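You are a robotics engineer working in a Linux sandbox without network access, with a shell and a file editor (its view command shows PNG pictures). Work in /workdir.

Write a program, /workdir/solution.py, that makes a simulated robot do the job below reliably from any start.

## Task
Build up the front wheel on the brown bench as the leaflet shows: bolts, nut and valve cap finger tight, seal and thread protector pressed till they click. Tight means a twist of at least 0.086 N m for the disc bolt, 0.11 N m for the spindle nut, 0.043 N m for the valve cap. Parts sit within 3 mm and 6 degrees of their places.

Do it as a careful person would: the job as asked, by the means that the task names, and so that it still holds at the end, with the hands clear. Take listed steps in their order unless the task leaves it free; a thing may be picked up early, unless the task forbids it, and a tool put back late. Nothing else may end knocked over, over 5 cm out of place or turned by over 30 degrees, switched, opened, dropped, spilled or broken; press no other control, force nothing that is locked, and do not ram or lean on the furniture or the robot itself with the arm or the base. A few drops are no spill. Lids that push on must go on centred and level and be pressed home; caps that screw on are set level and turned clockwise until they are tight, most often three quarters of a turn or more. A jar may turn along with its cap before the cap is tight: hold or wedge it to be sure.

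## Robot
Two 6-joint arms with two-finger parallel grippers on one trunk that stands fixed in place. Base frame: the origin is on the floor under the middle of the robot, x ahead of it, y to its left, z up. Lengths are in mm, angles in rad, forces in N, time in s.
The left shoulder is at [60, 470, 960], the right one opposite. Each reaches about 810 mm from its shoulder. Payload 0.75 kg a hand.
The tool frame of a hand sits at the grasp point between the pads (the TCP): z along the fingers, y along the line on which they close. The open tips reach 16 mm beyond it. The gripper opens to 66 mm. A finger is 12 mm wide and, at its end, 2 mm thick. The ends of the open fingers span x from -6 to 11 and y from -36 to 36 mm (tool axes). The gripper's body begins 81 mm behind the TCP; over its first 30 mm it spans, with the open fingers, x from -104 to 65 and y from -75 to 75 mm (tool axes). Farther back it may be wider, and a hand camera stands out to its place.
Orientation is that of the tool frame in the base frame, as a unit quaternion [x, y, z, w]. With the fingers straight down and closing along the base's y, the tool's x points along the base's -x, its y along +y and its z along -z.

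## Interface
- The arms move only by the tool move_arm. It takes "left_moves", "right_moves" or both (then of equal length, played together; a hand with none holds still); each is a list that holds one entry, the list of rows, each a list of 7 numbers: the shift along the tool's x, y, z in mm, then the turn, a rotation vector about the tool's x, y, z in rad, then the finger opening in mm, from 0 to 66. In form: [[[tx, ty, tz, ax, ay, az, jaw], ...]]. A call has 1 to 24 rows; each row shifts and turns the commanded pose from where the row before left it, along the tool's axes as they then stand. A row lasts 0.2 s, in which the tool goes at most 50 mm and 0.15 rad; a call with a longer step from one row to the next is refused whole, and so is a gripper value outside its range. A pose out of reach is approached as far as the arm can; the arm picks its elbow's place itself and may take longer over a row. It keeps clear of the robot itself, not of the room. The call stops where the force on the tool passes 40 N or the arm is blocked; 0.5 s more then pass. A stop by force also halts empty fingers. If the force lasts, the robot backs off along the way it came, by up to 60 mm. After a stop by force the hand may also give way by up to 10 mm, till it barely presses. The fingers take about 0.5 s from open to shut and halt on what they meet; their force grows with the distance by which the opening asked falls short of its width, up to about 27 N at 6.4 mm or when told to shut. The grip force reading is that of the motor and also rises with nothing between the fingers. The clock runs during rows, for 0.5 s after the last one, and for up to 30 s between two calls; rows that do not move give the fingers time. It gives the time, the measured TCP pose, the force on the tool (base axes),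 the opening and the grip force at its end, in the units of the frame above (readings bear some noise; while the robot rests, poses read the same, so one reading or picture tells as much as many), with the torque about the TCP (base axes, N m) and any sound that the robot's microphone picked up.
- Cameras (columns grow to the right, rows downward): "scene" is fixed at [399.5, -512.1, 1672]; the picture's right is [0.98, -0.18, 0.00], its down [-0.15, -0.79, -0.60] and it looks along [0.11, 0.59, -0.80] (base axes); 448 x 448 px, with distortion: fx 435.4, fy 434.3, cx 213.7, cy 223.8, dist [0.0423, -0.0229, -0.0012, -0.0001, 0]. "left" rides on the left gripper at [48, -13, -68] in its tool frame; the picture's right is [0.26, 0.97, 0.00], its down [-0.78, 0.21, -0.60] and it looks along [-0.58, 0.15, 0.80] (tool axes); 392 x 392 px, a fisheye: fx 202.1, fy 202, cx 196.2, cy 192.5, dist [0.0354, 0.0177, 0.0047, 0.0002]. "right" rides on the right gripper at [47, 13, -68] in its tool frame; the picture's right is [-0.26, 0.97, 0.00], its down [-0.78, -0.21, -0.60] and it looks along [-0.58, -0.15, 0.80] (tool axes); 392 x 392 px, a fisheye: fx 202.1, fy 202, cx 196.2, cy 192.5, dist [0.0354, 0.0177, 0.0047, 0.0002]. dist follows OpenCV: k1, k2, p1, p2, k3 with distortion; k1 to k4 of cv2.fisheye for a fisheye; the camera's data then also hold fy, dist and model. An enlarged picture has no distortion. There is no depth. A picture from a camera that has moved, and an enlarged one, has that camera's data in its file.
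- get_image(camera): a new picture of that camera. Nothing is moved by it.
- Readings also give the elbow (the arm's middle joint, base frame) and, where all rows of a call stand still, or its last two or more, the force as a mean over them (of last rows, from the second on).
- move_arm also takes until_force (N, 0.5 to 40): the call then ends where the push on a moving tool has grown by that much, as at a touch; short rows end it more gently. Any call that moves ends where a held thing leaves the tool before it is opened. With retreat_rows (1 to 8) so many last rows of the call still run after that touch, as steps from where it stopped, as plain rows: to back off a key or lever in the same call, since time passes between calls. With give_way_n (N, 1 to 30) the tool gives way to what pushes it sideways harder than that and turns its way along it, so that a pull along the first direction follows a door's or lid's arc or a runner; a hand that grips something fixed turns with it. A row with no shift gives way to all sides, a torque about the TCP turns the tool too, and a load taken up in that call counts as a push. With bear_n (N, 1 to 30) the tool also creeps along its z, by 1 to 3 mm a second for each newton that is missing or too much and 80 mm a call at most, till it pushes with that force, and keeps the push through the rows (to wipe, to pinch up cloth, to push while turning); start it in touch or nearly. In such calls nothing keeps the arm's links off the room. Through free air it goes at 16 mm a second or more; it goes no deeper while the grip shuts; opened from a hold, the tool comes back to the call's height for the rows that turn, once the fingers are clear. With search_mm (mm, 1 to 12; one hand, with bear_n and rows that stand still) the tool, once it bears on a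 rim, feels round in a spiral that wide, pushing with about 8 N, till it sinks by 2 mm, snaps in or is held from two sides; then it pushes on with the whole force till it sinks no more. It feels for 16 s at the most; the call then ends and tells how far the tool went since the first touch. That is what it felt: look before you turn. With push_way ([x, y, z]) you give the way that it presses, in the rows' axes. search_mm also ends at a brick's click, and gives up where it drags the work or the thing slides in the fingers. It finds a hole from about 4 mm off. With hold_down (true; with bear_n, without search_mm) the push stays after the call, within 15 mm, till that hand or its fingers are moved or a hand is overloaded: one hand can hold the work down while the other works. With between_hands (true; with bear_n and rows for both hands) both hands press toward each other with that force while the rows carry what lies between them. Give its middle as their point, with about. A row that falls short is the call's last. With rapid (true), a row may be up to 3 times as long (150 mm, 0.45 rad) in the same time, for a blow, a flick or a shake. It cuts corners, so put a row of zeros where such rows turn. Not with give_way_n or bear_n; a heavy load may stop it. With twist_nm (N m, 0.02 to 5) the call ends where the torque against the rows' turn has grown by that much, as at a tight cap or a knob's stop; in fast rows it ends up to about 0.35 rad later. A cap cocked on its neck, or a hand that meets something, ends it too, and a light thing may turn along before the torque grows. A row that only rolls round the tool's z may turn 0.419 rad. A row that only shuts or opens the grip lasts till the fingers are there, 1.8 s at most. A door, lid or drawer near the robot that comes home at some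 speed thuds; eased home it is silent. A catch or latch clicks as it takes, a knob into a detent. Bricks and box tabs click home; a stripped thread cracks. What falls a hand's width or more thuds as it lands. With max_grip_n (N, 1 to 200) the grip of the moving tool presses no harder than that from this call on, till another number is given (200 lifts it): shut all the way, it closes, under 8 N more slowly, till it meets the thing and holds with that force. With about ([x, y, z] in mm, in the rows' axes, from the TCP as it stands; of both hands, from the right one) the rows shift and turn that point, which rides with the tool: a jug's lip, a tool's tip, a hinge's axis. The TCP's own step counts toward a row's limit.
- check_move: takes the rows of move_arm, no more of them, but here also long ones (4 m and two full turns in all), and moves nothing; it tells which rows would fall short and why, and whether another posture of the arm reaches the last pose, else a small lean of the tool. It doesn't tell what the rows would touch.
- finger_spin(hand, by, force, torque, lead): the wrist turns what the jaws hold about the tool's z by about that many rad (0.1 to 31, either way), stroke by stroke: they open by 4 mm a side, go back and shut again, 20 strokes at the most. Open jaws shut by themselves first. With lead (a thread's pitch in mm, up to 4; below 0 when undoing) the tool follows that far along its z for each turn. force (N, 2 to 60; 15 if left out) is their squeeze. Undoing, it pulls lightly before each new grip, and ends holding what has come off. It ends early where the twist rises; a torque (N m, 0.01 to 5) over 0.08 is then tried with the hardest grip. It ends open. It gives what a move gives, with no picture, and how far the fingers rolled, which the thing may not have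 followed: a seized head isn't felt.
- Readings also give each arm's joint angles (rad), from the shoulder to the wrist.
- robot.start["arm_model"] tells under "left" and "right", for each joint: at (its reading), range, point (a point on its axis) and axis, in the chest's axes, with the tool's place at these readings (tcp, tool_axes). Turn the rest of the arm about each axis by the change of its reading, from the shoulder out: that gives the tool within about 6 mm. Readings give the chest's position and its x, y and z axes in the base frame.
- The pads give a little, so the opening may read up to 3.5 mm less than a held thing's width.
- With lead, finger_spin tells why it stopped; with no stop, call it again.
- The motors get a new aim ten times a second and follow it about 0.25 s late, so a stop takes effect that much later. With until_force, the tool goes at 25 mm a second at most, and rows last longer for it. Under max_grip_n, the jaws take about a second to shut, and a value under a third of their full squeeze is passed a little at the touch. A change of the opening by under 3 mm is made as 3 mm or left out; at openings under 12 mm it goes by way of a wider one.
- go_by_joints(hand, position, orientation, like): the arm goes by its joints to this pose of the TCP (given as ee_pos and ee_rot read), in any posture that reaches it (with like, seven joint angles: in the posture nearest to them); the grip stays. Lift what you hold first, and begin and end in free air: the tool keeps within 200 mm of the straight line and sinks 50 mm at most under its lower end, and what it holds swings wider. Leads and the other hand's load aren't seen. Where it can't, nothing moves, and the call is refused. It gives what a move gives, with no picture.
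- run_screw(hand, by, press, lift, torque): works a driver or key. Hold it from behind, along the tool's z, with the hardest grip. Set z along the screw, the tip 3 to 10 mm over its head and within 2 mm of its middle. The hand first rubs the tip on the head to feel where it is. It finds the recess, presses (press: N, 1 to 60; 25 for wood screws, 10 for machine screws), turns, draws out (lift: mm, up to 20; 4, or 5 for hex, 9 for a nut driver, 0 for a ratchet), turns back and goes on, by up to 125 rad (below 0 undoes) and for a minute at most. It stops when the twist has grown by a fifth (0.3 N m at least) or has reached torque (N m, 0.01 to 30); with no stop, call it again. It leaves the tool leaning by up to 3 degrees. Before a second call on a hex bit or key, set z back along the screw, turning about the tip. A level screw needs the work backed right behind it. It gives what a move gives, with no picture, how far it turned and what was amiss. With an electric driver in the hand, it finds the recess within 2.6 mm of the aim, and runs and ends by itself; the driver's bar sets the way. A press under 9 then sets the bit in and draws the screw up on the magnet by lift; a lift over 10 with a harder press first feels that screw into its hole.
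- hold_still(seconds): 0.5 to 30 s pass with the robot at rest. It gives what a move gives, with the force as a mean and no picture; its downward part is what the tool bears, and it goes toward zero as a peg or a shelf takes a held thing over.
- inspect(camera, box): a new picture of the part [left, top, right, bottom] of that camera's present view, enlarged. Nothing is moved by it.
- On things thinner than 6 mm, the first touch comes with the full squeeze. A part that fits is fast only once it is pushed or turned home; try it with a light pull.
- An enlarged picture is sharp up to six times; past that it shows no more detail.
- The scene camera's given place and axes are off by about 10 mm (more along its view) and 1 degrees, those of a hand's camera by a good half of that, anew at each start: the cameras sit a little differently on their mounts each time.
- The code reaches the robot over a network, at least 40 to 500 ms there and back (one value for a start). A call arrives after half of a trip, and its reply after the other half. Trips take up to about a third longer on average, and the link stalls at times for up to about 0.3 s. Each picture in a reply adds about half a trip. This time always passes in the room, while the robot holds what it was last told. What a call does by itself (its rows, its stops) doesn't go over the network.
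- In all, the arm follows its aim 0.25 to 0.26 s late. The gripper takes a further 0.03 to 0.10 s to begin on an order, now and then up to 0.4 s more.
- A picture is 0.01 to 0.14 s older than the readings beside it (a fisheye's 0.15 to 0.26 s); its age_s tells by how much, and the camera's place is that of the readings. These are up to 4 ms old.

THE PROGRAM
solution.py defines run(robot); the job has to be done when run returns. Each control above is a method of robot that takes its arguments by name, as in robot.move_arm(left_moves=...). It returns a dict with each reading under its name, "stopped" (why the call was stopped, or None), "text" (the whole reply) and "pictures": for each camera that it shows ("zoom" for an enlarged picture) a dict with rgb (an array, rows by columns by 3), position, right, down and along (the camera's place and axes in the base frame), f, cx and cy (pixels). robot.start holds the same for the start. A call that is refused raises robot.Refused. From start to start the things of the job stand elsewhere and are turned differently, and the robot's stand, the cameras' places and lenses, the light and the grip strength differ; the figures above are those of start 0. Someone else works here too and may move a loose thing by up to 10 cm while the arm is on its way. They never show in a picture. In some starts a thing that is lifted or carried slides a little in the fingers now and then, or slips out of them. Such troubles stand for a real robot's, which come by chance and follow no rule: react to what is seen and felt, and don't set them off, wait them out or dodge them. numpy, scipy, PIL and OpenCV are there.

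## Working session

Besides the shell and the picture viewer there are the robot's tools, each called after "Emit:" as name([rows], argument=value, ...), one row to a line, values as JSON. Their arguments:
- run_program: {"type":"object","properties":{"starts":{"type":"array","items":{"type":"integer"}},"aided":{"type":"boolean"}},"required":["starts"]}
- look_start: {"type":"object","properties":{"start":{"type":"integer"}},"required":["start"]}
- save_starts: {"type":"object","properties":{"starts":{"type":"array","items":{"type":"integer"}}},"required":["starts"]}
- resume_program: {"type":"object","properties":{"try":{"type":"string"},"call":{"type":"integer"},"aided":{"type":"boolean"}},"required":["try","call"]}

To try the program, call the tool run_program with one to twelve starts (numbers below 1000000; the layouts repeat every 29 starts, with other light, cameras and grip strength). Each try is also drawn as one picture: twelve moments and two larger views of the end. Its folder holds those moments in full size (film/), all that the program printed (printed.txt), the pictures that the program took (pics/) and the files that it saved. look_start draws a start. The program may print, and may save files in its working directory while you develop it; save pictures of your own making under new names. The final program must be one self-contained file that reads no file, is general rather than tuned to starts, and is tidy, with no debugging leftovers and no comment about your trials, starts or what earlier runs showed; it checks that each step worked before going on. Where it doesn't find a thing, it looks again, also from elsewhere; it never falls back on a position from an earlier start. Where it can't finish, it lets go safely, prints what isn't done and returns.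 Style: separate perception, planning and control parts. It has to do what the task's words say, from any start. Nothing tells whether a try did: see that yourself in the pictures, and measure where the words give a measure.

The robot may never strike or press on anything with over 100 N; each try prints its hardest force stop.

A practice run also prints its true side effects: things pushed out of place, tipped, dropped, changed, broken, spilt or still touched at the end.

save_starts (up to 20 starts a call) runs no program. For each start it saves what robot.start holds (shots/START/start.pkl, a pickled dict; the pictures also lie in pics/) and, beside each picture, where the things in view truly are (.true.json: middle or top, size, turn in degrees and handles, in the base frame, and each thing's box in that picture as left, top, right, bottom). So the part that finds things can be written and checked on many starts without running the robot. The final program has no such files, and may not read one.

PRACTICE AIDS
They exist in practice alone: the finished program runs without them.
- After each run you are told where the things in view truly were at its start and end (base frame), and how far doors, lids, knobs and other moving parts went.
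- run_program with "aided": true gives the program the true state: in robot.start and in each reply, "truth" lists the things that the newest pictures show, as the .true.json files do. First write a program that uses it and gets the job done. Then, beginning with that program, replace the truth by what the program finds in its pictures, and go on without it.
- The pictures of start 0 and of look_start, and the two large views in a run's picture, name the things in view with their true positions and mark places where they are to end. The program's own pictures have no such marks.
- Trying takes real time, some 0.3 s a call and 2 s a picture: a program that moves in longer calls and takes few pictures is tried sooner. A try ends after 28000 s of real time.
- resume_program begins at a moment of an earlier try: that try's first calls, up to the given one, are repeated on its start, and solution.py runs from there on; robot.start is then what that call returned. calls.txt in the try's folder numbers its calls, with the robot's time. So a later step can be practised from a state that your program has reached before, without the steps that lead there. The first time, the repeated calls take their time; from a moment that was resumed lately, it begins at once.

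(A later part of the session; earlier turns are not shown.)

Emit:
run_program(starts=[116,117,118,120,121,123,124,126,127,141,142,144], aided=false)

```text
start 116: the program ran to its end; ended at 5406 s after 3128 calls; force stops 0; side effects: none; picture: runs/065_start116/film.png
truly, at the start (base frame, mm): long distance tube middle [605.0, -216.0, 770.0], turned 5.0 degrees; ball bearing middle [557.0, -161.0, 746.0], turned -123.0 degrees; brake disc middle [609.0, 601.0, 758.0], turned -96.0 degrees; short collar middle [415.0, -240.0, 751.0], turned -30.0 degrees; spindle washer middle [407.0, -109.0, 755.0], turned -89.0 degrees; dust seal middle [467.0, -157.0, 744.0], turned 0.0 degrees; disc bolt middle [477.0, -286.0, 758.0], turned -83.0 degrees; disc bolt middle [516.0, -282.0, 758.0], turned -83.0 degrees; disc bolt middle [556.0, -277.0, 758.0], turned -83.0 degrees; disc bolt middle [596.0, -273.0, 758.0], turned -83.0 degrees; spindle nut middle [413.0, -48.0, 745.0], turned -99.0 degrees; thread protector middle [409.0, 464.0, 748.0], turned -111.0 degrees; valve cap middle [412.0, -11.0, 748.0], turned -55.0 degrees; washer peg middle [407.0, -109.0, 749.0], turned -89.0 degrees; bolt block middle [536.0, -280.0, 750.0], turned -83.0 degrees; red lead middle [479.0, -450.0, 743.0]
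truly, at the end (base frame, mm): brake disc middle [705.0, 179.0, 867.0], turned -180.0 degrees; short collar middle [705.0, 180.0, 873.0], turned -35.0 degrees; spindle washer middle [706.0, 180.0, 885.0], turned -29.0 degrees; dust seal middle [705.0, 180.0, 866.0], turned -68.0 degrees; disc bolt middle [733.0, 208.0, 866.0], turned -102.0 degrees; disc bolt middle [733.0, 152.0, 866.0], turned -106.0 degrees; disc bolt middle [677.0, 208.0, 866.0], turned -166.0 degrees; disc bolt middle [677.0, 152.0, 866.0], turned -91.0 degrees; spindle nut middle [705.0, 180.0, 892.0], turned 126.0 degrees; thread protector middle [807.0, 104.0, 748.0], turned 11.0 degrees; valve cap middle [534.0, 165.0, 876.0], turned -64.0 degrees; disc rest middle [609.0, 600.0, 748.0], turned -5.0 degrees; red lead middle [479.0, -450.0, 743.0]; green lead middle [479.0, -549.0, 743.0]; red plug middle [576.0, -474.0, 746.0], turned -90.0 degrees; red plug middle [576.0, -428.0, 746.0], turned -90.0 degrees
Trying again, as the thread protector isn't to be seen in its place
Trying again, as the thread protector isn't to be seen in its place
Trying again, as time cap
Trying again, as time cap
Trying again, as time cap
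Trying again, as time cap
[3133 5406s] call:15 < send:71 < follow:126 < move:132 < relax:209 < withdraw:178 < clear_hands:169 < recover:178 < carry_out:29 < run:8 RuntimeError('time cap')

start 117: the program ran to its end; ended at 4139 s after 2410 calls; force stops 0; side effects: none; picture: runs/065_start117/film.png
truly, at the start (base frame, mm): long distance tube middle [582.0, -202.0, 770.0], turned 144.0 degrees; ball bearing middle [393.0, -163.0, 746.0], turned 161.0 degrees; brake disc middle [430.0, 626.0, 758.0], turned -67.0 degrees; short collar middle [232.0, -97.0, 751.0], turned 157.0 degrees; spindle washer middle [280.0, -110.0, 755.0], turned -90.0 degrees; dust seal middle [318.0, -162.0, 744.0], turned -88.0 degrees; disc bolt middle [296.0, -239.0, 758.0], turned -111.0 degrees; disc bolt middle [333.0, -254.0, 758.0], turned -111.0 degrees; disc bolt middle [370.0, -268.0, 758.0], turned -111.0 degrees; disc bolt middle [408.0, -282.0, 758.0], turned -111.0 degrees; spindle nut middle [300.0, 87.0, 745.0], turned -90.0 degrees; thread protector middle [270.0, 391.0, 748.0], turned -120.0 degrees; valve cap middle [260.0, 23.0, 748.0], turned -65.0 degrees; bolt block middle [352.0, -261.0, 750.0], turned -111.0 degrees; washer peg middle [280.0, -110.0, 749.0], turned -90.0 degrees; bench wheel middle [555.0, 180.0, 826.0], turned -90.0 degrees
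truly, at the end (base frame, mm): ball bearing middle [555.0, 180.0, 856.0], turned 73.0 degrees; brake disc middle [556.0, 179.0, 867.0], turned 0.0 degrees; short collar middle [555.0, 180.0, 873.0], turned -80.0 degrees; spindle washer middle [555.0, 180.0, 885.0], turned -32.0 degrees; dust seal middle [555.0, 180.0, 866.0], turned 157.0 degrees; disc bolt middle [583.0, 152.0, 866.0], turned -58.0 degrees; disc bolt middle [583.0, 208.0, 866.0], turned 171.0 degrees; disc bolt middle [527.0, 208.0, 866.0], turned 23.0 degrees; disc bolt middle [527.0, 152.0, 866.0], turned -140.0 degrees; spindle nut middle [555.0, 180.0, 892.0], turned 119.0 degrees; thread protector middle [555.0, 180.0, 908.0], turned -53.0 degrees; valve cap middle [384.0, 165.0, 876.0], turned -143.0 degrees; red lead middle [329.0, -450.0, 743.0]; red plug middle [426.0, -474.0, 746.0], turned -90.0 degrees; red plug middle [426.0, -428.0, 746.0], turned -90.0 degrees; green plug middle [426.0, -526.0, 746.0], turned -90.0 degrees
Trying again, as the disc bolt isn't where it was
Trying again, as the left arm can't take a pose that the step needs
ALL DONE

start 118: the program ran to its end; ended at 3482 s after 2128 calls; force stops 0; side effects: none; picture: runs/065_start118/film.png
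truly, at the start (base frame, mm): long distance tube middle [300.0, -192.0, 770.0], turned 108.0 degrees; ball bearing middle [597.0, -174.0, 746.0], turned 109.0 degrees; brake disc middle [554.0, 683.0, 758.0], turned -77.0 degrees; short collar middle [284.0, -24.0, 751.0], turned 137.0 degrees; spindle washer middle [339.0, -70.0, 755.0], turned -85.0 degrees; dust seal middle [325.0, -130.0, 744.0], turned -17.0 degrees; disc bolt middle [358.0, -195.0, 758.0], turned -105.0 degrees; disc bolt middle [396.0, -206.0, 758.0], turned -105.0 degrees; disc bolt middle [435.0, -217.0, 758.0], turned -105.0 degrees; disc bolt middle [473.0, -227.0, 758.0], turned -105.0 degrees; spindle nut middle [455.0, -94.0, 745.0], turned -76.0 degrees; thread protector middle [450.0, 516.0, 748.0], turned -118.0 degrees; valve cap middle [321.0, 26.0, 748.0], turned -86.0 degrees; bolt block middle [415.0, -211.0, 750.0], turned -105.0 degrees; red plug middle [476.0, -378.0, 746.0], turned -90.0 degrees; red lead middle [379.0, -400.0, 743.0]
truly, at the end (base frame, mm): long distance tube middle [605.0, 230.0, 820.0], turned 155.0 degrees; ball bearing middle [605.0, 230.0, 856.0], turned 105.0 degrees; brake disc middle [606.0, 230.0, 867.0], turned 180.0 degrees; short collar middle [605.0, 230.0, 873.0], turned 177.0 degrees; spindle washer middle [605.0, 230.0, 885.0], turned -47.0 degrees; dust seal middle [605.0, 230.0, 866.0], turned 56.0 degrees; disc bolt middle [577.0, 258.0, 866.0], turned -89.0 degrees; disc bolt middle [633.0, 202.0, 866.0], turned 60.0 degrees; disc bolt middle [633.0, 258.0, 866.0], turned 68.0 degrees; disc bolt middle [577.0, 202.0, 866.0], turned -20.0 degrees; spindle nut middle [605.0, 230.0, 892.0], turned 66.0 degrees; thread protector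 middle [605.0, 230.0, 908.0], turned -103.0 degrees; valve cap middle [434.0, 215.0, 876.0], turned -117.0 degrees; green lead middle [379.0, -499.0, 743.0]; red lead middle [379.0, -400.0, 743.0]; green plug middle [476.0, -476.0, 746.0], turned -90.0 degrees
Trying again, as the disc bolt isn't where it was
ALL DONE

start 120: the program ran to its end; ended at 1347 s after 878 calls; force stops 0; side effects: none; picture: runs/065_start120/film.png
truly, at the start (base frame, mm): long distance tube middle [625.0, -74.0, 770.0], turned -89.0 degrees; ball bearing middle [501.0, -77.0, 746.0], turned 172.0 degrees; brake disc middle [444.0, 702.0, 758.0], turned -96.0 degrees; short collar middle [354.0, -145.0, 751.0], turned 23.0 degrees; spindle washer middle [433.0, -16.0, 755.0], turned -102.0 degrees; dust seal middle [406.0, -90.0, 744.0], turned -54.0 degrees; disc bolt middle [400.0, -150.0, 758.0], turned -90.0 degrees; disc bolt middle [440.0, -150.0, 758.0], turned -90.0 degrees; disc bolt middle [480.0, -150.0, 758.0], turned -90.0 degrees; disc bolt middle [520.0, -150.0, 758.0], turned -90.0 degrees; spindle nut middle [498.0, 15.0, 745.0], turned -80.0 degrees; thread protector middle [376.0, 518.0, 748.0], turned -105.0 degrees; valve cap middle [359.0, 165.0, 748.0], turned -78.0 degrees; washer peg middle [433.0, -16.0, 749.0], turned -102.0 degrees; bolt block middle [460.0, -150.0, 750.0], turned -90.0 degrees; red lead middle [429.0, -350.0, 743.0]
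truly, at the end (base frame, mm): long distance tube middle [655.0, 279.0, 820.0], turned -86.0 degrees; brake disc middle [667.0, 299.0, 895.0], turned 156.0 degrees; short collar middle [354.0, -145.0, 751.0], turned 23.0 degrees; spindle washer middle [433.0, -16.0, 755.0], turned -102.0 degrees; dust seal middle [655.0, 280.0, 866.0], turned -1.0 degrees; disc bolt middle [400.0, -150.0, 758.0], turned -90.0 degrees; disc bolt middle [440.0, -150.0, 758.0], turned -90.0 degrees; disc bolt middle [480.0, -150.0, 758.0], turned -90.0 degrees; disc bolt middle [520.0, -150.0, 758.0], turned -90.0 degrees; spindle nut middle [498.0, 15.0, 745.0], turned -80.0 degrees; thread protector middle [376.0, 518.0, 748.0], turned -105.0 degrees; valve cap middle [359.0, 165.0, 748.0], turned -78.0 degrees; disc rest middle [444.0, 702.0, 748.0], turned -7.0 degrees; green lead middle [429.0, -449.0, 743.0]; red lead middle [429.0, -350.0, 743.0]; green plug middle [526.0, -472.0, 746.0], turned -90.0 degrees
Trying again, as the ball bearing isn't in the fingers
Trying again, as the ball bearing isn't in the fingers
Trying again, as the brake disc isn't in the fingers
[878 1347s] seek_disc:160 < fit:321 < carry_out:30 < run:8 Missing("the brake disc isn't to be seen")

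start 121: the program ran to its end; ended at 3496 s after 2144 calls; force stops 7, the hardest at 46 N; side effects: fw wheel is still touched; picture: runs/065_start121/film.png
truly, at the start (base frame, mm): long distance tube middle [449.0, -93.0, 770.0], turned 180.0 degrees; ball bearing middle [509.0, -177.0, 746.0], turned 66.0 degrees; brake disc middle [463.0, 709.0, 758.0], turned -76.0 degrees; short collar middle [553.0, -124.0, 751.0], turned 176.0 degrees; spindle washer middle [311.0, 37.0, 755.0], turned -86.0 degrees; dust seal middle [322.0, -50.0, 744.0], turned -116.0 degrees; disc bolt middle [313.0, -158.0, 758.0], turned -91.0 degrees; disc bolt middle [353.0, -159.0, 758.0], turned -91.0 degrees; disc bolt middle [393.0, -160.0, 758.0], turned -91.0 degrees; disc bolt middle [433.0, -161.0, 758.0], turned -91.0 degrees; spindle nut middle [402.0, -32.0, 745.0], turned -65.0 degrees; thread protector middle [353.0, 405.0, 748.0], turned -53.0 degrees; valve cap middle [302.0, 137.0, 748.0], turned -68.0 degrees; washer peg middle [311.0, 37.0, 749.0], turned -86.0 degrees; bolt block middle [373.0, -160.0, 750.0], turned -91.0 degrees; red lead middle [379.0, -350.0, 743.0]
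truly, at the end (base frame, mm): long distance tube middle [605.0, 280.0, 820.0], turned -139.0 degrees; ball bearing middle [605.0, 280.0, 856.0], turned 159.0 degrees; brake disc middle [606.0, 280.0, 867.0], turned -180.0 degrees; short collar middle [605.0, 280.0, 873.0], turned -123.0 degrees; spindle washer middle [605.0, 280.0, 885.0], turned -55.0 degrees; dust seal middle [605.0, 280.0, 866.0], turned -70.0 degrees; disc bolt middle [633.0, 252.0, 866.0], turned -46.0 degrees; disc bolt middle [577.0, 252.0, 866.0], turned -18.0 degrees; disc bolt middle [633.0, 308.0, 866.0], turned -58.0 degrees; disc bolt middle [577.0, 308.0, 866.0], turned -23.0 degrees; spindle nut middle [605.0, 280.0, 892.0], turned -49.0 degrees; thread protector middle [353.0, 405.0, 748.0], turned -53.0 degrees; valve cap middle [434.0, 265.0, 876.0], turned -103.0 degrees; bench wheel middle [605.0, 280.0, 826.0], turned -90.0 degrees; green lead middle [379.0, -449.0, 743.0]; green plug middle [476.0, -472.0, 746.0], turned -90.0 degrees
Trying again, as the brake disc isn't in the fingers
Trying again, as the left arm was stopped in row 7 (left hand): the force on the tool passed its limit at 45 N (the readings are from after the stop); the commanded pose is now the measured one
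Trying again, as the left arm was stopped in row 7 (left hand): the force on the tool passed its limit at 45 N (the readings are from after the stop); the commanded pose is now the measured one
Trying again, as the left arm was stopped in row 7 (left hand): the force on the tool passed its limit at 42 N (the readings are from after the stop); the commanded pose is now the measured one
Trying again, as the left arm was stopped in row 7 (left hand): the force on the tool passed its limit at 45 N (the readings are from after the stop); the commanded pose is now the measured one
Trying again, as the left arm was stopped in row 7 (left hand): the force on the tool passed its limit at 46 N (the readings are from after the stop); the commanded pose is now the measured one
Trying again, as the left arm was stopped in row 7 (left hand): the force on the tool passed its limit at 42 N (the readings are from after the stop); the commanded pose is now the measured one
[2144 3496s] bear_with:146 < travel:156 < hover:57 < take:87 < ferry:251 < fetch:215 < fetch:28 < bring:23 < fit_protector:180 < carry_out:30 < run:8 Trouble('the left arm was stopped in row 7 (left hand): the force on the tool passed its limit at 40 N (the readings are from after the stop); the commanded pose is now the measured one')

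start 123: the program ran to its end; ended at 3715 s after 2296 calls; force stops 9, the hardest at 40 N; side effects: none; picture: runs/065_start123/film.png
truly, at the start (base frame, mm): long distance tube middle [663.0, -170.0, 770.0], turned -78.0 degrees; ball bearing middle [453.0, -104.0, 746.0], turned 81.0 degrees; brake disc middle [417.0, 686.0, 758.0], turned -70.0 degrees; short collar middle [368.0, -94.0, 751.0], turned 21.0 degrees; spindle washer middle [289.0, -72.0, 755.0], turned -112.0 degrees; dust seal middle [315.0, -131.0, 744.0], turned -82.0 degrees; disc bolt middle [258.0, -217.0, 758.0], turned -82.0 degrees; disc bolt middle [298.0, -212.0, 758.0], turned -82.0 degrees; disc bolt middle [337.0, -207.0, 758.0], turned -82.0 degrees; disc bolt middle [377.0, -201.0, 758.0], turned -82.0 degrees; spindle nut middle [274.0, 7.0, 745.0], turned -70.0 degrees; thread protector middle [314.0, 484.0, 748.0], turned -128.0 degrees; valve cap middle [262.0, 48.0, 748.0], turned -111.0 degrees; washer peg middle [289.0, -72.0, 749.0], turned -112.0 degrees; bolt block middle [317.0, -209.0, 750.0], turned -82.0 degrees; bench wheel middle [555.0, 230.0, 826.0], turned -90.0 degrees
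truly, at the end (base frame, mm): brake disc middle [556.0, 230.0, 867.0], turned 180.0 degrees; short collar middle [555.0, 230.0, 873.0], turned -25.0 degrees; spindle washer middle [555.0, 230.0, 885.0], turned -70.0 degrees; dust seal middle [555.0, 230.0, 866.0], turned -55.0 degrees; disc bolt middle [583.0, 202.0, 866.0], turned -52.0 degrees; disc bolt middle [527.0, 202.0, 866.0], turned -21.0 degrees; disc bolt middle [583.0, 258.0, 866.0], turned -32.0 degrees; disc bolt middle [527.0, 258.0, 866.0], turned -30.0 degrees; spindle nut middle [555.0, 230.0, 892.0], turned 5.0 degrees; thread protector middle [314.0, 484.0, 748.0], turned -128.0 degrees; valve cap middle [327.0, 115.0, 748.0], turned -89.0 degrees; washer peg middle [289.0, -72.0, 749.0], turned -112.0 degrees; green lead middle [329.0, -499.0, 743.0]; bench wheel middle [555.0, 230.0, 826.0], turned -90.0 degrees; green plug middle [426.0, -476.0, 746.0], turned -90.0 degrees; green plug middle [426.0, -522.0, 746.0], turned -90.0 degrees
Trying again, as the short collar isn't in the fingers
Trying again, as the valve cap isn't where it was
Trying again, as the right arm was out of reach
Trying again, as the left arm was out of reach
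Trying again, as the left arm was out of reach
Trying again, as the left arm was out of reach
Trying again, as the left arm was out of reach
[2296 3715s] bear_with:146 < settle:183 < take:96 < ferry:251 < fetch:215 < fetch:28 < fit_cap:295 < carry_out:30 < run:8 Trouble('the left arm was out of reach')

start 124: the program ran to its end; ended at 4244 s after 2614 calls; force stops 0; side effects: none; picture: runs/065_start124/film.png
truly, at the start (base frame, mm): long distance tube middle [300.0, -269.0, 770.0], turned 74.0 degrees; ball bearing middle [439.0, -153.0, 746.0], turned 160.0 degrees; brake disc middle [373.0, 676.0, 758.0], turned -84.0 degrees; short collar middle [355.0, -80.0, 751.0], turned 10.0 degrees; spindle washer middle [302.0, -63.0, 755.0], turned -100.0 degrees; dust seal middle [308.0, -161.0, 744.0], turned -71.0 degrees; disc bolt middle [287.0, -224.0, 758.0], turned -89.0 degrees; disc bolt middle [327.0, -224.0, 758.0], turned -89.0 degrees; disc bolt middle [367.0, -223.0, 758.0], turned -89.0 degrees; disc bolt middle [407.0, -222.0, 758.0], turned -89.0 degrees; spindle nut middle [360.0, -39.0, 745.0], turned -104.0 degrees; thread protector middle [256.0, 509.0, 748.0], turned -107.0 degrees; valve cap middle [245.0, 95.0, 748.0], turned -94.0 degrees; washer peg middle [302.0, -63.0, 749.0], turned -100.0 degrees; bolt block middle [347.0, -223.0, 750.0], turned -89.0 degrees; bench wheel middle [555.0, 230.0, 826.0], turned -90.0 degrees
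truly, at the end (base frame, mm): long distance tube middle [555.0, 230.0, 820.0], turned 144.0 degrees; ball bearing middle [555.0, 230.0, 856.0], turned 137.0 degrees; brake disc middle [556.0, 230.0, 867.0], turned 180.0 degrees; short collar middle [555.0, 230.0, 873.0], turned 60.0 degrees; spindle washer middle [554.0, 230.0, 885.0], turned -61.0 degrees; dust seal middle [555.0, 230.0, 866.0], turned 85.0 degrees; disc bolt middle [583.0, 258.0, 866.0], turned -80.0 degrees; disc bolt middle [583.0, 202.0, 866.0], turned -71.0 degrees; disc bolt middle [527.0, 258.0, 866.0], turned -31.0 degrees; disc bolt middle [527.0, 202.0, 866.0], turned 39.0 degrees; spindle nut middle [555.0, 230.0, 892.0], turned -176.0 degrees; thread protector middle [555.0, 230.0, 908.0], turned -161.0 degrees; valve cap middle [384.0, 215.0, 876.0], turned -168.0 degrees; green lead middle [329.0, -499.0, 743.0]; green plug middle [426.0, -476.0, 746.0], turned -90.0 degrees; red lead middle [329.0, -400.0, 743.0]
Trying again, as the distance tube isn't in the fingers
ALL DONE

start 126: the program ran to its end; ended at 4024 s after 2654 calls; force stops 0; side effects: none; picture: runs/065_start126/film.png
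truly, at the start (base frame, mm): long distance tube middle [427.0, -271.0, 770.0], turned -150.0 degrees; ball bearing middle [528.0, -157.0, 746.0], turned -92.0 degrees; brake disc middle [630.0, 640.0, 758.0], turned -108.0 degrees; short collar middle [387.0, -192.0, 751.0], turned -40.0 degrees; spindle washer middle [409.0, -78.0, 755.0], turned -83.0 degrees; dust seal middle [438.0, -167.0, 744.0], turned -95.0 degrees; disc bolt middle [467.0, -252.0, 749.0], turned 4.0 degrees; disc bolt middle [533.0, -245.0, 758.0], turned -83.0 degrees; disc bolt middle [573.0, -240.0, 758.0], turned -83.0 degrees; disc bolt middle [613.0, -236.0, 758.0], turned -83.0 degrees; spindle nut middle [423.0, 73.0, 745.0], turned -73.0 degrees; valve cap middle [538.0, -110.0, 748.0], turned -124.0 degrees; washer peg middle [409.0, -78.0, 749.0], turned -83.0 degrees; red lead middle [479.0, -450.0, 743.0]; bolt block middle [553.0, -243.0, 750.0], turned -83.0 degrees; red plug middle [576.0, -428.0, 746.0], turned -90.0 degrees
truly, at the end (base frame, mm): long distance tube middle [706.0, 180.0, 820.0], turned -131.0 degrees; brake disc middle [705.0, 179.0, 867.0], turned 180.0 degrees; short collar middle [706.0, 179.0, 873.0], turned -48.0 degrees; spindle washer middle [706.0, 180.0, 885.0], turned -77.0 degrees; dust seal middle [705.0, 180.0, 866.0], turned -138.0 degrees; disc bolt middle [677.0, 208.0, 866.0], turned 28.0 degrees; disc bolt middle [733.0, 152.0, 866.0], turned -106.0 degrees; disc bolt middle [677.0, 152.0, 866.0], turned -96.0 degrees; spindle nut middle [705.0, 180.0, 892.0], turned -114.0 degrees; thread protector middle [705.0, 180.0, 908.0], turned -47.0 degrees; valve cap middle [534.0, 165.0, 876.0], turned -128.0 degrees; red lead middle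 [479.0, -450.0, 743.0]; green lead middle [479.0, -549.0, 743.0]; red plug middle [576.0, -474.0, 746.0], turned -90.0 degrees; red plug middle [576.0, -428.0, 746.0], turned -90.0 degrees; green plug middle [576.0, -526.0, 746.0], turned -90.0 degrees
ALL DONE

start 127: the program ran to its end; ended at 3946 s after 2360 calls; force stops 0; side effects: none; picture: runs/065_start127/film.png
truly, at the start (base frame, mm): long distance tube middle [635.0, -215.0, 770.0], turned 125.0 degrees; ball bearing middle [292.0, -279.0, 746.0], turned 17.0 degrees; brake disc middle [521.0, 628.0, 758.0], turned -65.0 degrees; short collar middle [297.0, -214.0, 751.0], turned -90.0 degrees; spindle washer middle [411.0, -122.0, 755.0], turned -90.0 degrees; dust seal middle [353.0, -149.0, 744.0], turned -101.0 degrees; disc bolt middle [355.0, -269.0, 758.0], turned -92.0 degrees; disc bolt middle [395.0, -270.0, 758.0], turned -92.0 degrees; disc bolt middle [435.0, -272.0, 758.0], turned -92.0 degrees; disc bolt middle [475.0, -273.0, 758.0], turned -92.0 degrees; spindle nut middle [328.0, -27.0, 745.0], turned -109.0 degrees; thread protector middle [335.0, 341.0, 748.0], turned -82.0 degrees; valve cap middle [309.0, 24.0, 748.0], turned -85.0 degrees; washer peg middle [411.0, -122.0, 749.0], turned -90.0 degrees; bolt block middle [415.0, -271.0, 750.0], turned -92.0 degrees; bench wheel middle [605.0, 180.0, 826.0], turned -90.0 degrees
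truly, at the end (base frame, mm): ball bearing middle [605.0, 180.0, 856.0], turned 51.0 degrees; brake disc middle [605.0, 179.0, 867.0], turned 180.0 degrees; short collar middle [605.0, 180.0, 873.0], turned -42.0 degrees; spindle washer middle [605.0, 180.0, 885.0], turned -100.0 degrees; dust seal middle [605.0, 180.0, 866.0], turned -57.0 degrees; disc bolt middle [577.0, 208.0, 866.0], turned -35.0 degrees; disc bolt middle [633.0, 152.0, 866.0], turned -13.0 degrees; disc bolt middle [633.0, 208.0, 866.0], turned -61.0 degrees; spindle nut middle [605.0, 180.0, 892.0], turned -119.0 degrees; thread protector middle [605.0, 180.0, 908.0], turned -57.0 degrees; valve cap middle [434.0, 165.0, 876.0], turned -135.0 degrees; red lead middle [379.0, -450.0, 743.0]; green lead middle [379.0, -549.0, 743.0]; red plug middle [476.0, -474.0, 746.0], turned -90.0 degrees; green plug middle [476.0, -526.0, 746.0], turned -90.0 degrees; red plug middle [476.0, -428.0, 746.0], turned -90.0 degrees
Trying again, as the ball bearing isn't in the fingers
Trying again, as the dust seal isn't where it was
ALL DONE

start 141: the program ran to its end; ended at 5401 s after 2843 calls; force stops 0; side effects: none; picture: runs/065_start141/film.png
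truly, at the start (base frame, mm): long distance tube middle [487.0, -151.0, 770.0], turned -42.0 degrees; ball bearing middle [404.0, -135.0, 746.0], turned -88.0 degrees; brake disc middle [393.0, 670.0, 758.0], turned -81.0 degrees; short collar middle [584.0, -117.0, 751.0], turned 43.0 degrees; spindle washer middle [262.0, 4.0, 755.0], turned -96.0 degrees; dust seal middle [274.0, -103.0, 744.0], turned -53.0 degrees; disc bolt middle [351.0, -120.0, 749.0], turned 27.0 degrees; disc bolt middle [356.0, -193.0, 758.0], turned -87.0 degrees; disc bolt middle [396.0, -191.0, 758.0], turned -87.0 degrees; disc bolt middle [436.0, -189.0, 758.0], turned -87.0 degrees; spindle nut middle [267.0, 134.0, 745.0], turned -128.0 degrees; thread protector middle [324.0, 507.0, 748.0], turned -100.0 degrees; valve cap middle [249.0, 71.0, 748.0], turned -95.0 degrees; bolt block middle [376.0, -192.0, 750.0], turned -87.0 degrees; washer peg middle [262.0, 4.0, 749.0], turned -96.0 degrees; bench wheel middle [555.0, 230.0, 826.0], turned -90.0 degrees
truly, at the end (base frame, mm): ball bearing middle [555.0, 230.0, 856.0], turned -58.0 degrees; brake disc middle [556.0, 229.0, 867.0], turned 180.0 degrees; short collar middle [331.0, -43.0, 751.0], turned 26.0 degrees; spindle washer middle [262.0, 4.0, 755.0], turned -96.0 degrees; dust seal middle [555.0, 230.0, 866.0], turned 28.0 degrees; disc bolt middle [351.0, -120.0, 749.0], turned 27.0 degrees; disc bolt middle [576.0, 202.0, 873.0], turned -66.0 degrees; disc bolt middle [396.0, -191.0, 758.0], turned -87.0 degrees; disc bolt middle [436.0, -189.0, 758.0], turned -87.0 degrees; spindle nut middle [267.0, 134.0, 745.0], turned -128.0 degrees; thread protector middle [324.0, 507.0, 748.0], turned -100.0 degrees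; valve cap middle [249.0, 71.0, 748.0], turned -95.0 degrees; bench wheel middle [555.0, 230.0, 826.0], turned -90.0 degrees; red lead middle [329.0, -400.0, 743.0]; bolt block middle [376.0, -192.0, 750.0], turned -87.0 degrees; leaflet middle [798.0, 230.0, 1033.0], turned -90.0 degrees
Trying again, as the ball bearing isn't in the fingers
Trying again, as the disc bolt isn't to be seen in its place
Trying again, as the disc bolt isn't to be seen in its place
Trying again, as the disc bolt isn't to be seen in its place
Trying again, as the disc bolt isn't to be seen in its place
Trying again, as the disc bolt isn't to be seen in its place
Trying again, as time cap
[2845 5401s] call:15 < send:71 < follow:126 < move:132 < relax:209 < withdraw:178 < clear_hands:169 < recover:178 < carry_out:29 < run:8 RuntimeError('time cap')

start 142: the program ran to its end; ended at 3539 s after 2194 calls; force stops 0; side effects: none; picture: runs/065_start142/film.png
truly, at the start (base frame, mm): long distance tube middle [417.0, -129.0, 770.0], turned 144.0 degrees; ball bearing middle [264.0, -201.0, 746.0], turned 9.0 degrees; brake disc middle [372.0, 677.0, 758.0], turned -76.0 degrees; short collar middle [381.0, -84.0, 751.0], turned -117.0 degrees; spindle washer middle [280.0, -60.0, 755.0], turned -90.0 degrees; dust seal middle [342.0, -148.0, 744.0], turned 177.0 degrees; disc bolt middle [344.0, -222.0, 758.0], turned -94.0 degrees; disc bolt middle [384.0, -225.0, 758.0], turned -94.0 degrees; disc bolt middle [424.0, -227.0, 758.0], turned -94.0 degrees; disc bolt middle [464.0, -230.0, 758.0], turned -94.0 degrees; spindle nut middle [286.0, 2.0, 745.0], turned -92.0 degrees; thread protector middle [283.0, 369.0, 748.0], turned -92.0 degrees; valve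 cap middle [260.0, 196.0, 748.0], turned -66.0 degrees; washer peg middle [280.0, -60.0, 749.0], turned -90.0 degrees; bench wheel middle [555.0, 230.0, 826.0], turned -90.0 degrees; bolt block middle [404.0, -226.0, 750.0], turned -94.0 degrees
truly, at the end (base frame, mm): long distance tube middle [555.0, 230.0, 820.0], turned -154.0 degrees; ball bearing middle [555.0, 230.0, 856.0], turned 130.0 degrees; brake disc middle [555.0, 230.0, 867.0], turned 180.0 degrees; short collar middle [555.0, 230.0, 873.0], turned 165.0 degrees; spindle washer middle [555.0, 230.0, 885.0], turned -50.0 degrees; dust seal middle [555.0, 230.0, 866.0], turned -110.0 degrees; disc bolt middle [583.0, 202.0, 866.0], turned -68.0 degrees; disc bolt middle [527.0, 202.0, 866.0], turned -19.0 degrees; disc bolt middle [583.0, 258.0, 866.0], turned -93.0 degrees; disc bolt middle [527.0, 258.0, 866.0], turned -29.0 degrees; spindle nut middle [555.0, 230.0, 892.0], turned -116.0 degrees; thread protector middle [555.0, 230.0, 908.0], turned -70.0 degrees; valve cap middle [384.0, 215.0, 876.0], turned -117.0 degrees; green lead middle [329.0, -499.0, 743.0]; green plug middle [426.0, -476.0, 746.0], turned -90.0 degrees; red plug middle [426.0, -424.0, 746.0], turned -90.0 degrees
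Trying again, as the short collar isn't where it was
ALL DONE

start 144: the program ran to its end; ended at 3835 s after 2149 calls; force stops 0; side effects: none; picture: runs/065_start144/film.png
truly, at the start (base frame, mm): long distance tube middle [448.0, -112.0, 770.0], turned 131.0 degrees; ball bearing middle [614.0, -152.0, 746.0], turned 11.0 degrees; brake disc middle [559.0, 688.0, 758.0], turned -101.0 degrees; short collar middle [493.0, -98.0, 751.0], turned 9.0 degrees; spindle washer middle [360.0, -53.0, 755.0], turned -109.0 degrees; dust seal middle [376.0, -116.0, 744.0], turned 68.0 degrees; disc bolt middle [400.0, -200.0, 758.0], turned -90.0 degrees; disc bolt middle [440.0, -200.0, 758.0], turned -90.0 degrees; disc bolt middle [480.0, -200.0, 758.0], turned -90.0 degrees; disc bolt middle [520.0, -200.0, 758.0], turned -90.0 degrees; spindle nut middle [487.0, -36.0, 745.0], turned -110.0 degrees; thread protector middle [437.0, 508.0, 748.0], turned -93.0 degrees; valve cap middle [362.0, 92.0, 748.0], turned -76.0 degrees; washer peg middle [360.0, -53.0, 749.0], turned -109.0 degrees; bolt block middle [460.0, -200.0, 750.0], turned -90.0 degrees; red lead middle [429.0, -400.0, 743.0]
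truly, at the end (base frame, mm): long distance tube middle [655.0, 230.0, 820.0], turned 159.0 degrees; brake disc middle [655.0, 230.0, 867.0], turned -180.0 degrees; short collar middle [655.0, 230.0, 873.0], turned 56.0 degrees; spindle washer middle [655.0, 230.0, 885.0], turned -70.0 degrees; dust seal middle [655.0, 230.0, 866.0], turned 139.0 degrees; disc bolt middle [627.0, 202.0, 866.0], turned -27.0 degrees; disc bolt middle [683.0, 258.0, 866.0], turned 17.0 degrees; disc bolt middle [627.0, 258.0, 866.0], turned -25.0 degrees; disc bolt middle [683.0, 202.0, 866.0], turned -106.0 degrees; spindle nut middle [655.0, 230.0, 892.0], turned -51.0 degrees; thread protector middle [655.0, 230.0, 908.0], turned -20.0 degrees; valve cap middle [484.0, 215.0, 876.0], turned -126.0 degrees; green lead middle [429.0, -499.0, 743.0]; red lead middle [429.0, -400.0, 743.0]; green plug middle [526.0, -476.0, 746.0], turned -90.0 degrees; green plug middle [526.0, -522.0, 746.0], turned -90.0 degrees
ALL DONE
```

```bash
cd /workdir; echo ==116; sed -n '/cp 13/,$p' runs/065_start116/said.txt | cut -c1-170 | head -24; echo ==120; sed -n '/cp 2/,$p' runs/065_start120/said.txt | grep -v "tamp\|twist" | cut -c1-170 | head -75
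```

```text
==116
[2593 4498s] cp 13
[2596 4503s] wheel [ 0.01 -0.08  0.  ] -0.02 0.81
[2611 4524s] took thread protector 17.90
[2612 4527s] fetched thread protector 44.74
[2615 4534s] hold thread protector 17.90 [-0.43  0.2   0.1  -0.15 -0.33 -0.  ]
[2620 4540s] try [ 0.  0. -0.] [ 0.66  0.03 -1.35] 1.35
[2624 4544s] hold thread protector 17.90 [ 0.1  -0.26  0.13  0.08  0.53  0.  ]
[2624 4544s] in [ 0.75 -0.72 -2.25] 2.25
[2627 4548s] try [-0.66  0.36 -0.  ] [-0.21  0.14 -1.56] 1.56
[2631 4553s] hold thread protector 17.90 [-0.11 -0.15  0.62  0.55 -2.41  0.02]
[2631 4553s] in [-0.68  0.28 -4.29] 4.29
[2632 4556s] push 6 [ -0.3    0.43 903.9 ] [ 25.4 -10.1   2.2] 17.90
[2633 4557s] push 10 [ -0.95   0.47 903.07] [ 6.3 -2.8  2.3] 17.90
[2634 4559s] push 14 [ -0.66   0.86 901.93] [13.6 -6.1  9.8] 17.90
[2635 4560s] push 18 [ -0.45   0.69 900.38] [14.1 -6.7 17.4] 17.90
[2641 4567s] height thread protector 901.38 [  0.03  -0.21 901.36] -0.00 0.92 1.00 []
[2649 4579s] tamp 12 [-1.1  -1.54 -1.38] 916.01 [-5.7  3.1 14.2]
[2650 4581s] tamp 12 [-2.19 -6.83 -3.02] 914.37 [-10.5   1.9  11.7]
[2651 4582s] >> fit_protector/click_home/tamp/relax/move None snap
[2653 4585s] >> /fit_protector/click_home/tamp/rise/move None pop
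[2656 4588s] height thread protector 900.40 [  0.52  -0.59 900.02] -0.00 0.33 1.00 []
[2659 4593s] height thread protector 905.12 [  0.02  -0.84 905.  ] 0.00 0.32 1.00 []
[2662 4600s] height thread protector 904.71 [  1.19   0.3  904.45] -0.00 0.35 1.00 []
[2662 4600s] TROUBLE the thread protector isn't to be seen in its place @see_height<check_seat<click_home<fit_protector
==120
[355 437s] cp 2
[358 439s] wheel [-0.09 -0.18  0.  ] 0.01 0.87
[372 458s] took ball bearing 36.00
[373 461s] >> ing/start_bearing/bring/fetch/fetch/take stopped in row 9 (left hand): the held thing left the tool; the commanded pose i 
[374 462s] TROUBLE the ball bearing isn't in the fingers @check_grip<take<fetch<fetch
[385 478s] wheel [ 0.07 -0.03  0.  ] 0.01 0.90
[396 494s] lying? short collar [ 468.69 -155.85  750.5 ] 0.69 1.00
[397 494s] lying? thread protector [501.23 -72.56 749.6 ] 0.32 1.00
[421 523s] found again ball bearing [502.32 -71.93 746.  ] False
[425 532s] wheel [-0.   -0.19  0.  ] 0.04 0.90
[441 553s] took ball bearing 35.70
[442 556s] >> ing/start_bearing/bring/fetch/fetch/take stopped in row 8 (left hand): the held thing left the tool; the commanded pose i 
[443 557s] TROUBLE the ball bearing isn't in the fingers @check_grip<take<fetch<fetch
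[454 573s] wheel [-0.09 -0.15  0.  ] 0.00 0.90
[465 589s] lying? thread protector [498.2  -69.99 749.6 ] 0.44 1.00
[491 618s] found again ball bearing [501.12 -71.33 746.  ] False
[495 627s] wheel [-0.07 -0.19  0.  ] -0.01 0.90
[511 647s] took ball bearing 35.70
[512 650s] fetched ball bearing 35.13
[515 656s] hold ball bearing 35.40 [-0.61 -0.15 -0.89 -0.09 -0.3  -0.  ]
[522 663s] try [ 0.  0. -0.] [-0.52 -0.46 -2.95] 2.95
[525 666s] hold ball bearing 35.00 [-0.02  0.16  0.68  0.01 -0.62  0.  ]
[525 666s] in [ 0.05 -0.23 -6.74] 6.74
[540 700s] height ball bearing 864.53 [  0.41  -0.2  864.54] -0.01 0.93 1.00 []
[607 805s] height ball bearing 848.95 [  0.3   -0.38 848.95] 0.00 1.00 0.77 []
[608 807s] cp 3
[611 809s] wheel [ 0.27 -0.44  0.  ] 0.02 0.89
[627 830s] took dust seal 30.30
[628 833s] fetched dust seal 24.52
[631 839s] hold dust seal 30.30 [-0.58 -0.09 -0.32  0.08 -0.78  0.65]
[638 847s] try [ 0.  0. -0.] [ 0.81  0.05 -1.77] 1.77
[641 850s] hold dust seal 35.00 [-0.38 -0.03 -4.86 -0.01  0.61 -0.  ]
[641 850s] in [ -1.38   0.09 -17.21] 17.21
[652 863s] height dust seal 863.70 [ -0.89   0.19 865.08] -0.00 0.79 1.00 []
[665 880s] height dust seal 862.33 [ -1.05   0.08 863.97] 0.00 0.84 1.00 []
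[666 882s] cp 4
[669 884s] wheel [ 0.06 -0.07  0.  ] 0.03 0.88
[669 884s] plan (158, -1, 35, 0, 11, 4, 3.2, 1.19)
[678 898s] take [-0.56  0.22  0.4 ]
[685 916s] over 24.50 [-0.74 -0.   -0.  ] 
[687 920s] >> carry_out/fit/bring/set_down/settle/move stopped in row 6 (left hand): the held thing left the tool; the commanded pose i 
[688 921s] TROUBLE the brake disc isn't in the fingers @check_grip<carry<set_down<bring
[720 964s] fallen? [711.86 397.8  894.38] 30.36 0.46 1.00
[723 971s] fallen? [606.61 429.59 883.38] 45.68 0.37 0.97
[726 978s] fallen? [737.29 325.82 879.21] 3.22 0.38 0.95
[729 984s] fallen? [601.29 155.63 874.44] 27.95 0.45 0.97
[732 991s] fallen? [712.45 425.56 853.93] 31.03 0.35 0.97
[735 998s] fallen? [671.54 458.04 842.89] 50.35 0.43 0.95
[738 1004s] fallen? [486.77 292.35 857.89] 28.80 0.42 0.98
[741 1012s] fallen? [596.21 139.75 883.93] 31.23 0.38 0.64
[744 1020s] fallen? [504.66 187.32 912.02] 25.11 0.43 0.96
[747 1026s] fallen? [648.87 121.82 811.02] 31.36 0.40 1.00
[750 1035s] fallen? [549.36 451.29 914.88] 39.12 0.43 0.85
[753 1042s] fallen? [633.95 531.25 799.23] 32.01 0.20 0.80
[756 1049s] fallen? [549.46 510.46 793.32] 48.97 0.17 0.87
[759 1058s] fallen? [491.13 189.11 900.69] 16.68 0.38 0.89
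[762 1066s] fallen? [393.27 692.42 781.17] 18.43 0.21 0.91
[765 1074s] fallen? [784.87 717.65 859.92] 13.50 0.17 0.81
[768 1080s] fallen? [622.26 716.14 929.41] 47.27 0.20 0.65
[771 1087s] fallen? [436.58 728.76 653.8 ] 41.06 0.17 1.00
[774 1094s] fallen? [842.34 391.42 780.44] 17.07 0.42 1.00
[777 1101s] fallen? [539.04 375.   858.24] 44.13 0.36 0.94
[780 1109s] fallen? [783.52 242.58 816.42] 28.02 0.39 1.00
[783 1116s] fallen? [539.68 173.42 840.25] 15.56 0.39 0.99
[786 1124s] fallen? [684.91 411.66 896.14] 30.29 0.39 0.90
[789 1130s] fallen? [665.9  446.16 898.26] 42.90 0.45 0.98
[792 1135s] fallen? [479.12 332.17 888.2 ] 2.07 0.47 0.98
[795 1142s] fallen? [649.15 110.61 819.92] 11.96 0.33 0.89
[798 1148s] fallen? [501.32 211.33 901.71] 46.82 0.48 0.94
[801 1154s] fallen? [643.17 116.28 822.27] 15.20 0.40 1.00
[804 1161s] fallen? [495.28 379.94 872.49] 48.24 0.37 0.78
[807 1168s] fallen? [669.03 513.68 794.87] 46.16 0.17 0.83
[810 1174s] fallen? [577.01 538.26 861.42] 33.10 0.34 0.70
[813 1182s] fallen? [532.74 194.4  965.68] 29.13 0.39 0.60
[817 1192s] fallen? [404.59 714.87 754.02] 11.35 0.21 0.99
```

```bash
cd /workdir; echo ==121; sed -n '/cp 13/,$p' runs/065_start121/said.txt | cut -c1-170 | head -8; echo ==123; sed -n '/cp 12/,$p' runs/065_start123/said.txt | cut -c1-190 | head -50; echo ==141; sed -n '/cp 5/,$p' runs/065_start141/said.txt | cut -c1-170 | head -44
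```

```text
==121
[2032 3276s] cp 13
[2035 3280s] wheel [ 0.19 -0.39  0.  ] 0.02 0.91
[2037 3295s] >> ring/fetch/fetch/ferry/take/hover/travel stopped in row 7 (left hand): the force on the tool passed its limit at 45 N (th 
[2038 3296s] TROUBLE the left arm was stopped in row 7 (left hand): the force on the tool passed its limit at 45 N (the readings are from after the stop); the commanded p
[2050 3312s] wheel [ 0.1  -0.41  0.  ] 0.06 0.93
[2053 3315s] wheel [ 0.16 -0.24  0.  ] 0.04 0.91
[2055 3329s] >> ring/fetch/fetch/ferry/take/hover/travel stopped in row 7 (left hand): the force on the tool passed its limit at 45 N (th 
[2056 3330s] TROUBLE the left arm was stopped in row 7 (left hand): the force on the tool passed its limit at 45 N (the readings are from after the stop); the commanded p
==123
[2034 3314s] cp 12
[2037 3318s] wheel [-0.09  0.17  0.  ] -0.00 0.91
[2040 3322s] valve [ 0.85 -0.71  0.01]
[2050 3333s] TROUBLE the valve cap isn't where it was @see<take<fetch<fetch
[2061 3350s] wheel [-0.13  0.04  0.  ] -0.02 0.90
[2068 3355s] lying? disc bolt [293.91 -75.68 748.8 ] 0.34 1.00
[2089 3387s] lying? valve cap [330.61 115.39 746.  ] 0.69 1.00
[2098 3398s] found again valve cap [328.91 114.68 747.6 ] False
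[2102 3405s] wheel [-0.31 -0.01  0.  ] 0.01 0.91
[2105 3409s] valve [ 0.41 -0.45 -0.  ]
[2114 3426s] lying? disc bolt [395.05  97.75 748.8 ] 0.37 1.00
[2124 3440s] refused ut/fit_cap/fetch/fetch/ferry/take/settle it found no way there; nothing moved
[2127 3442s] refused ut/fit_cap/fetch/fetch/ferry/take/settle it found no way there; nothing moved
[2129 3444s] TROUBLE the right arm was out of reach @bear_with<settle<take<ferry
[2135 3450s] >> t/recover/clear_hands/withdraw/rise/move stopped in row 6 (right hand): the force on the tool passed its limit at 40 N (t 
[2137 3453s] >> t/recover/clear_hands/withdraw/rise/move stopped in row 7 (right hand): the force on the tool passed its limit at 40 N (t 
[2144 3469s] wheel [-0.3  -0.11  0.  ] -0.02 0.91
[2147 3472s] wheel [-0.24 -0.2   0.  ] -0.01 0.90
[2150 3475s] valve [ 0.42 -0.48 -0.01]
[2162 3502s] TROUBLE the left arm was out of reach @bear_with<settle<take<ferry
[2165 3506s] >> t/recover/clear_hands/withdraw/rise/move stopped in row 7 (left hand): the force on the tool passed its limit at 40 N (th 
[2167 3508s] >> t/recover/clear_hands/withdraw/rise/move stopped in row 6 (left hand): the force on the tool passed its limit at 40 N (th 
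[2177 3524s] wheel [-0.29 -0.21  0.  ] -0.02 0.89
[2180 3527s] wheel [-0.19 -0.2   0.  ] -0.02 0.91
[2183 3530s] valve [ 0.3  -0.59 -0.01]
[2197 3556s] TROUBLE the left arm was out of reach @bear_with<settle<take<ferry
[2200 3561s] >> t/recover/clear_hands/withdraw/rise/move stopped in row 7 (left hand): the force on the tool passed its limit at 40 N (th 
[2210 3577s] wheel [-0.24 -0.09  0.  ] -0.03 0.89
[2213 3580s] wheel [-0.24 -0.15  0.  ] -0.02 0.87
[2216 3583s] valve [ 0.23 -0.64 -0.01]
[2221 3595s] lying? thread protector [362.92  99.3  749.6 ] 0.50 1.00
[2229 3608s] TROUBLE the left arm was out of reach @bear_with<settle<take<ferry
[2232 3611s] >> t/recover/clear_hands/withdraw/rise/move stopped in row 7 (left hand): the force on the tool passed its limit at 40 N (th 
[2242 3628s] wheel [-0.26 -0.12  0.  ] -0.03 0.86
[2245 3630s] wheel [-0.21 -0.08  0.  ] 0.00 0.87
[2248 3634s] valve [ 0.47 -0.6  -0.  ]
[2254 3646s] lying? thread protector [363.47 103.35 749.6 ] 0.43 1.00
[2262 3659s] TROUBLE the left arm was out of reach @bear_with<settle<take<ferry
[2265 3663s] >> t/recover/clear_hands/withdraw/rise/move stopped in row 7 (left hand): the force on the tool passed its limit at 40 N (th 
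[2267 3666s] >> t/recover/clear_hands/withdraw/rise/move stopped in row 6 (left hand): the force on the tool passed its limit at 40 N (th 
[2277 3682s] wheel [-0.03 -0.26  0.  ] -0.01 0.89
[2280 3685s] wheel [-0.05 -0.26  0.  ] -0.01 0.89
[2283 3688s] valve [ 0.19 -0.72 -0.01]
[2288 3702s] lying? disc bolt [385.65 116.32 748.8 ] 0.43 1.00
[2296 3715s] TROUBLE the left arm was out of reach @bear_with<settle<take<ferry
[2296 3715s] bear_with:146 < settle:183 < take:96 < ferry:251 < fetch:215 < fetch:28 < fit_cap:295 < carry_out:30 < run:8 Trouble('the left arm was out of reach')
[2296 3715s] end; cpu 195
==141
[752 1244s] cp 5
[755 1246s] wheel [-0.38 -0.25  0.  ] -0.03 0.85
[772 1281s] took short collar 19.80
[779 1301s] hold short collar 19.80 [-0.27 -0.67 -0.8  -0.33 -0.46 -0.  ]
[783 1307s] put short collar [ 0.9  -0.42 -0.97]
[800 1333s] took disc bolt 11.00
[804 1340s] hold disc bolt 11.00 [-0.09 -0.23  0.01 -0.21  0.17  0.2 ]
[810 1350s] put disc bolt [ 0.12  1.19 -0.67]
[827 1380s] took disc bolt 11.00
[828 1383s] fetched disc bolt 10.27
[830 1384s] hold disc bolt 11.00 [-0.32  0.08 -0.07 -0.06 -0.41  0.37]
[833 1391s] hold disc bolt 11.00 [-1.48 -0.41 -0.3   0.11  1.45  2.18]
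[837 1398s] face 1.73
[843 1405s] try [ 0. -0. -0.] [-0.54 -0.17 -1.  ] 2.73
[847 1410s] hold disc bolt 11.00 [-0.58 -0.42 -0.36  0.12 -4.35 -2.31]
[847 1410s] in [-0.53 -0.64 -4.08] 5.81
[851 1418s] stroke 10.00 -11.46 -77.46 None
[855 1425s] height disc bolt 859.86 [  0.1   -0.46 859.8 ] -28.94 0.25 1.00 []
[858 1429s] missed 3.80 [ 1.12 -4.17  1.74]
[862 1435s] missed 3.40 [ 1.23 -2.67  0.38]
[863 1436s] TROUBLE the disc bolt isn't to be seen in its place @screw<fit_bolt
[874 1453s] wheel [-0.63 -0.63  0.  ] -0.02 0.85
[1259 2238s] stroke 10.00 -11.46 -77.46 None
[1263 2247s] height disc bolt 860.31 [  0.07  -0.8  860.4 ] -8.45 0.31 1.00 []
[1266 2251s] missed 4.90 [ 3.   -2.46  1.66]
[1272 2259s] missed 3.40 [ 0.51 -1.57  0.47]
[1273 2260s] TROUBLE the disc bolt isn't to be seen in its place @screw<fit_bolt
[1285 2282s] wheel [ 0.15 -0.1   0.  ] -0.03 0.85
[1656 3029s] stroke 10.00 -11.46 -77.46 None
[1660 3038s] height disc bolt 859.48 [  0.21  -0.77 859.46] -19.28 0.31 1.00 []
[1665 3045s] missed 3.40 [ 0.82 -0.91  0.06]
[1667 3049s] missed 4.90 [ 0.6  -1.34  0.07]
[1668 3050s] TROUBLE the disc bolt isn't to be seen in its place @screw<fit_bolt
[1680 3072s] wheel [-0.16  0.09  0.  ] -0.02 0.84
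[2049 3817s] stroke 10.00 -11.46 -77.46 None
[2053 3826s] height disc bolt 860.59 [ -0.05  -0.62 860.92] 26.39 0.31 1.00 []
[2060 3835s] missed 4.90 [ 1.   -0.51  0.72]
[2062 3838s] missed 3.80 [ 1.   -0.51  0.72]
[2063 3840s] TROUBLE the disc bolt isn't to be seen in its place @screw<fit_bolt
[2075 3862s] wheel [ 0.16 -0.08  0.  ] -0.02 0.87
[2445 4604s] stroke 10.00 -11.46 -77.46 None
[2449 4612s] height disc bolt 858.12 [  0.53  -0.94 857.68] 13.70 0.31 1.00 []
[2452 4617s] missed 4.90 [ 1.   -1.76  0.92]
[2456 4622s] missed 3.80 [ 0.76 -0.05  0.93]
```

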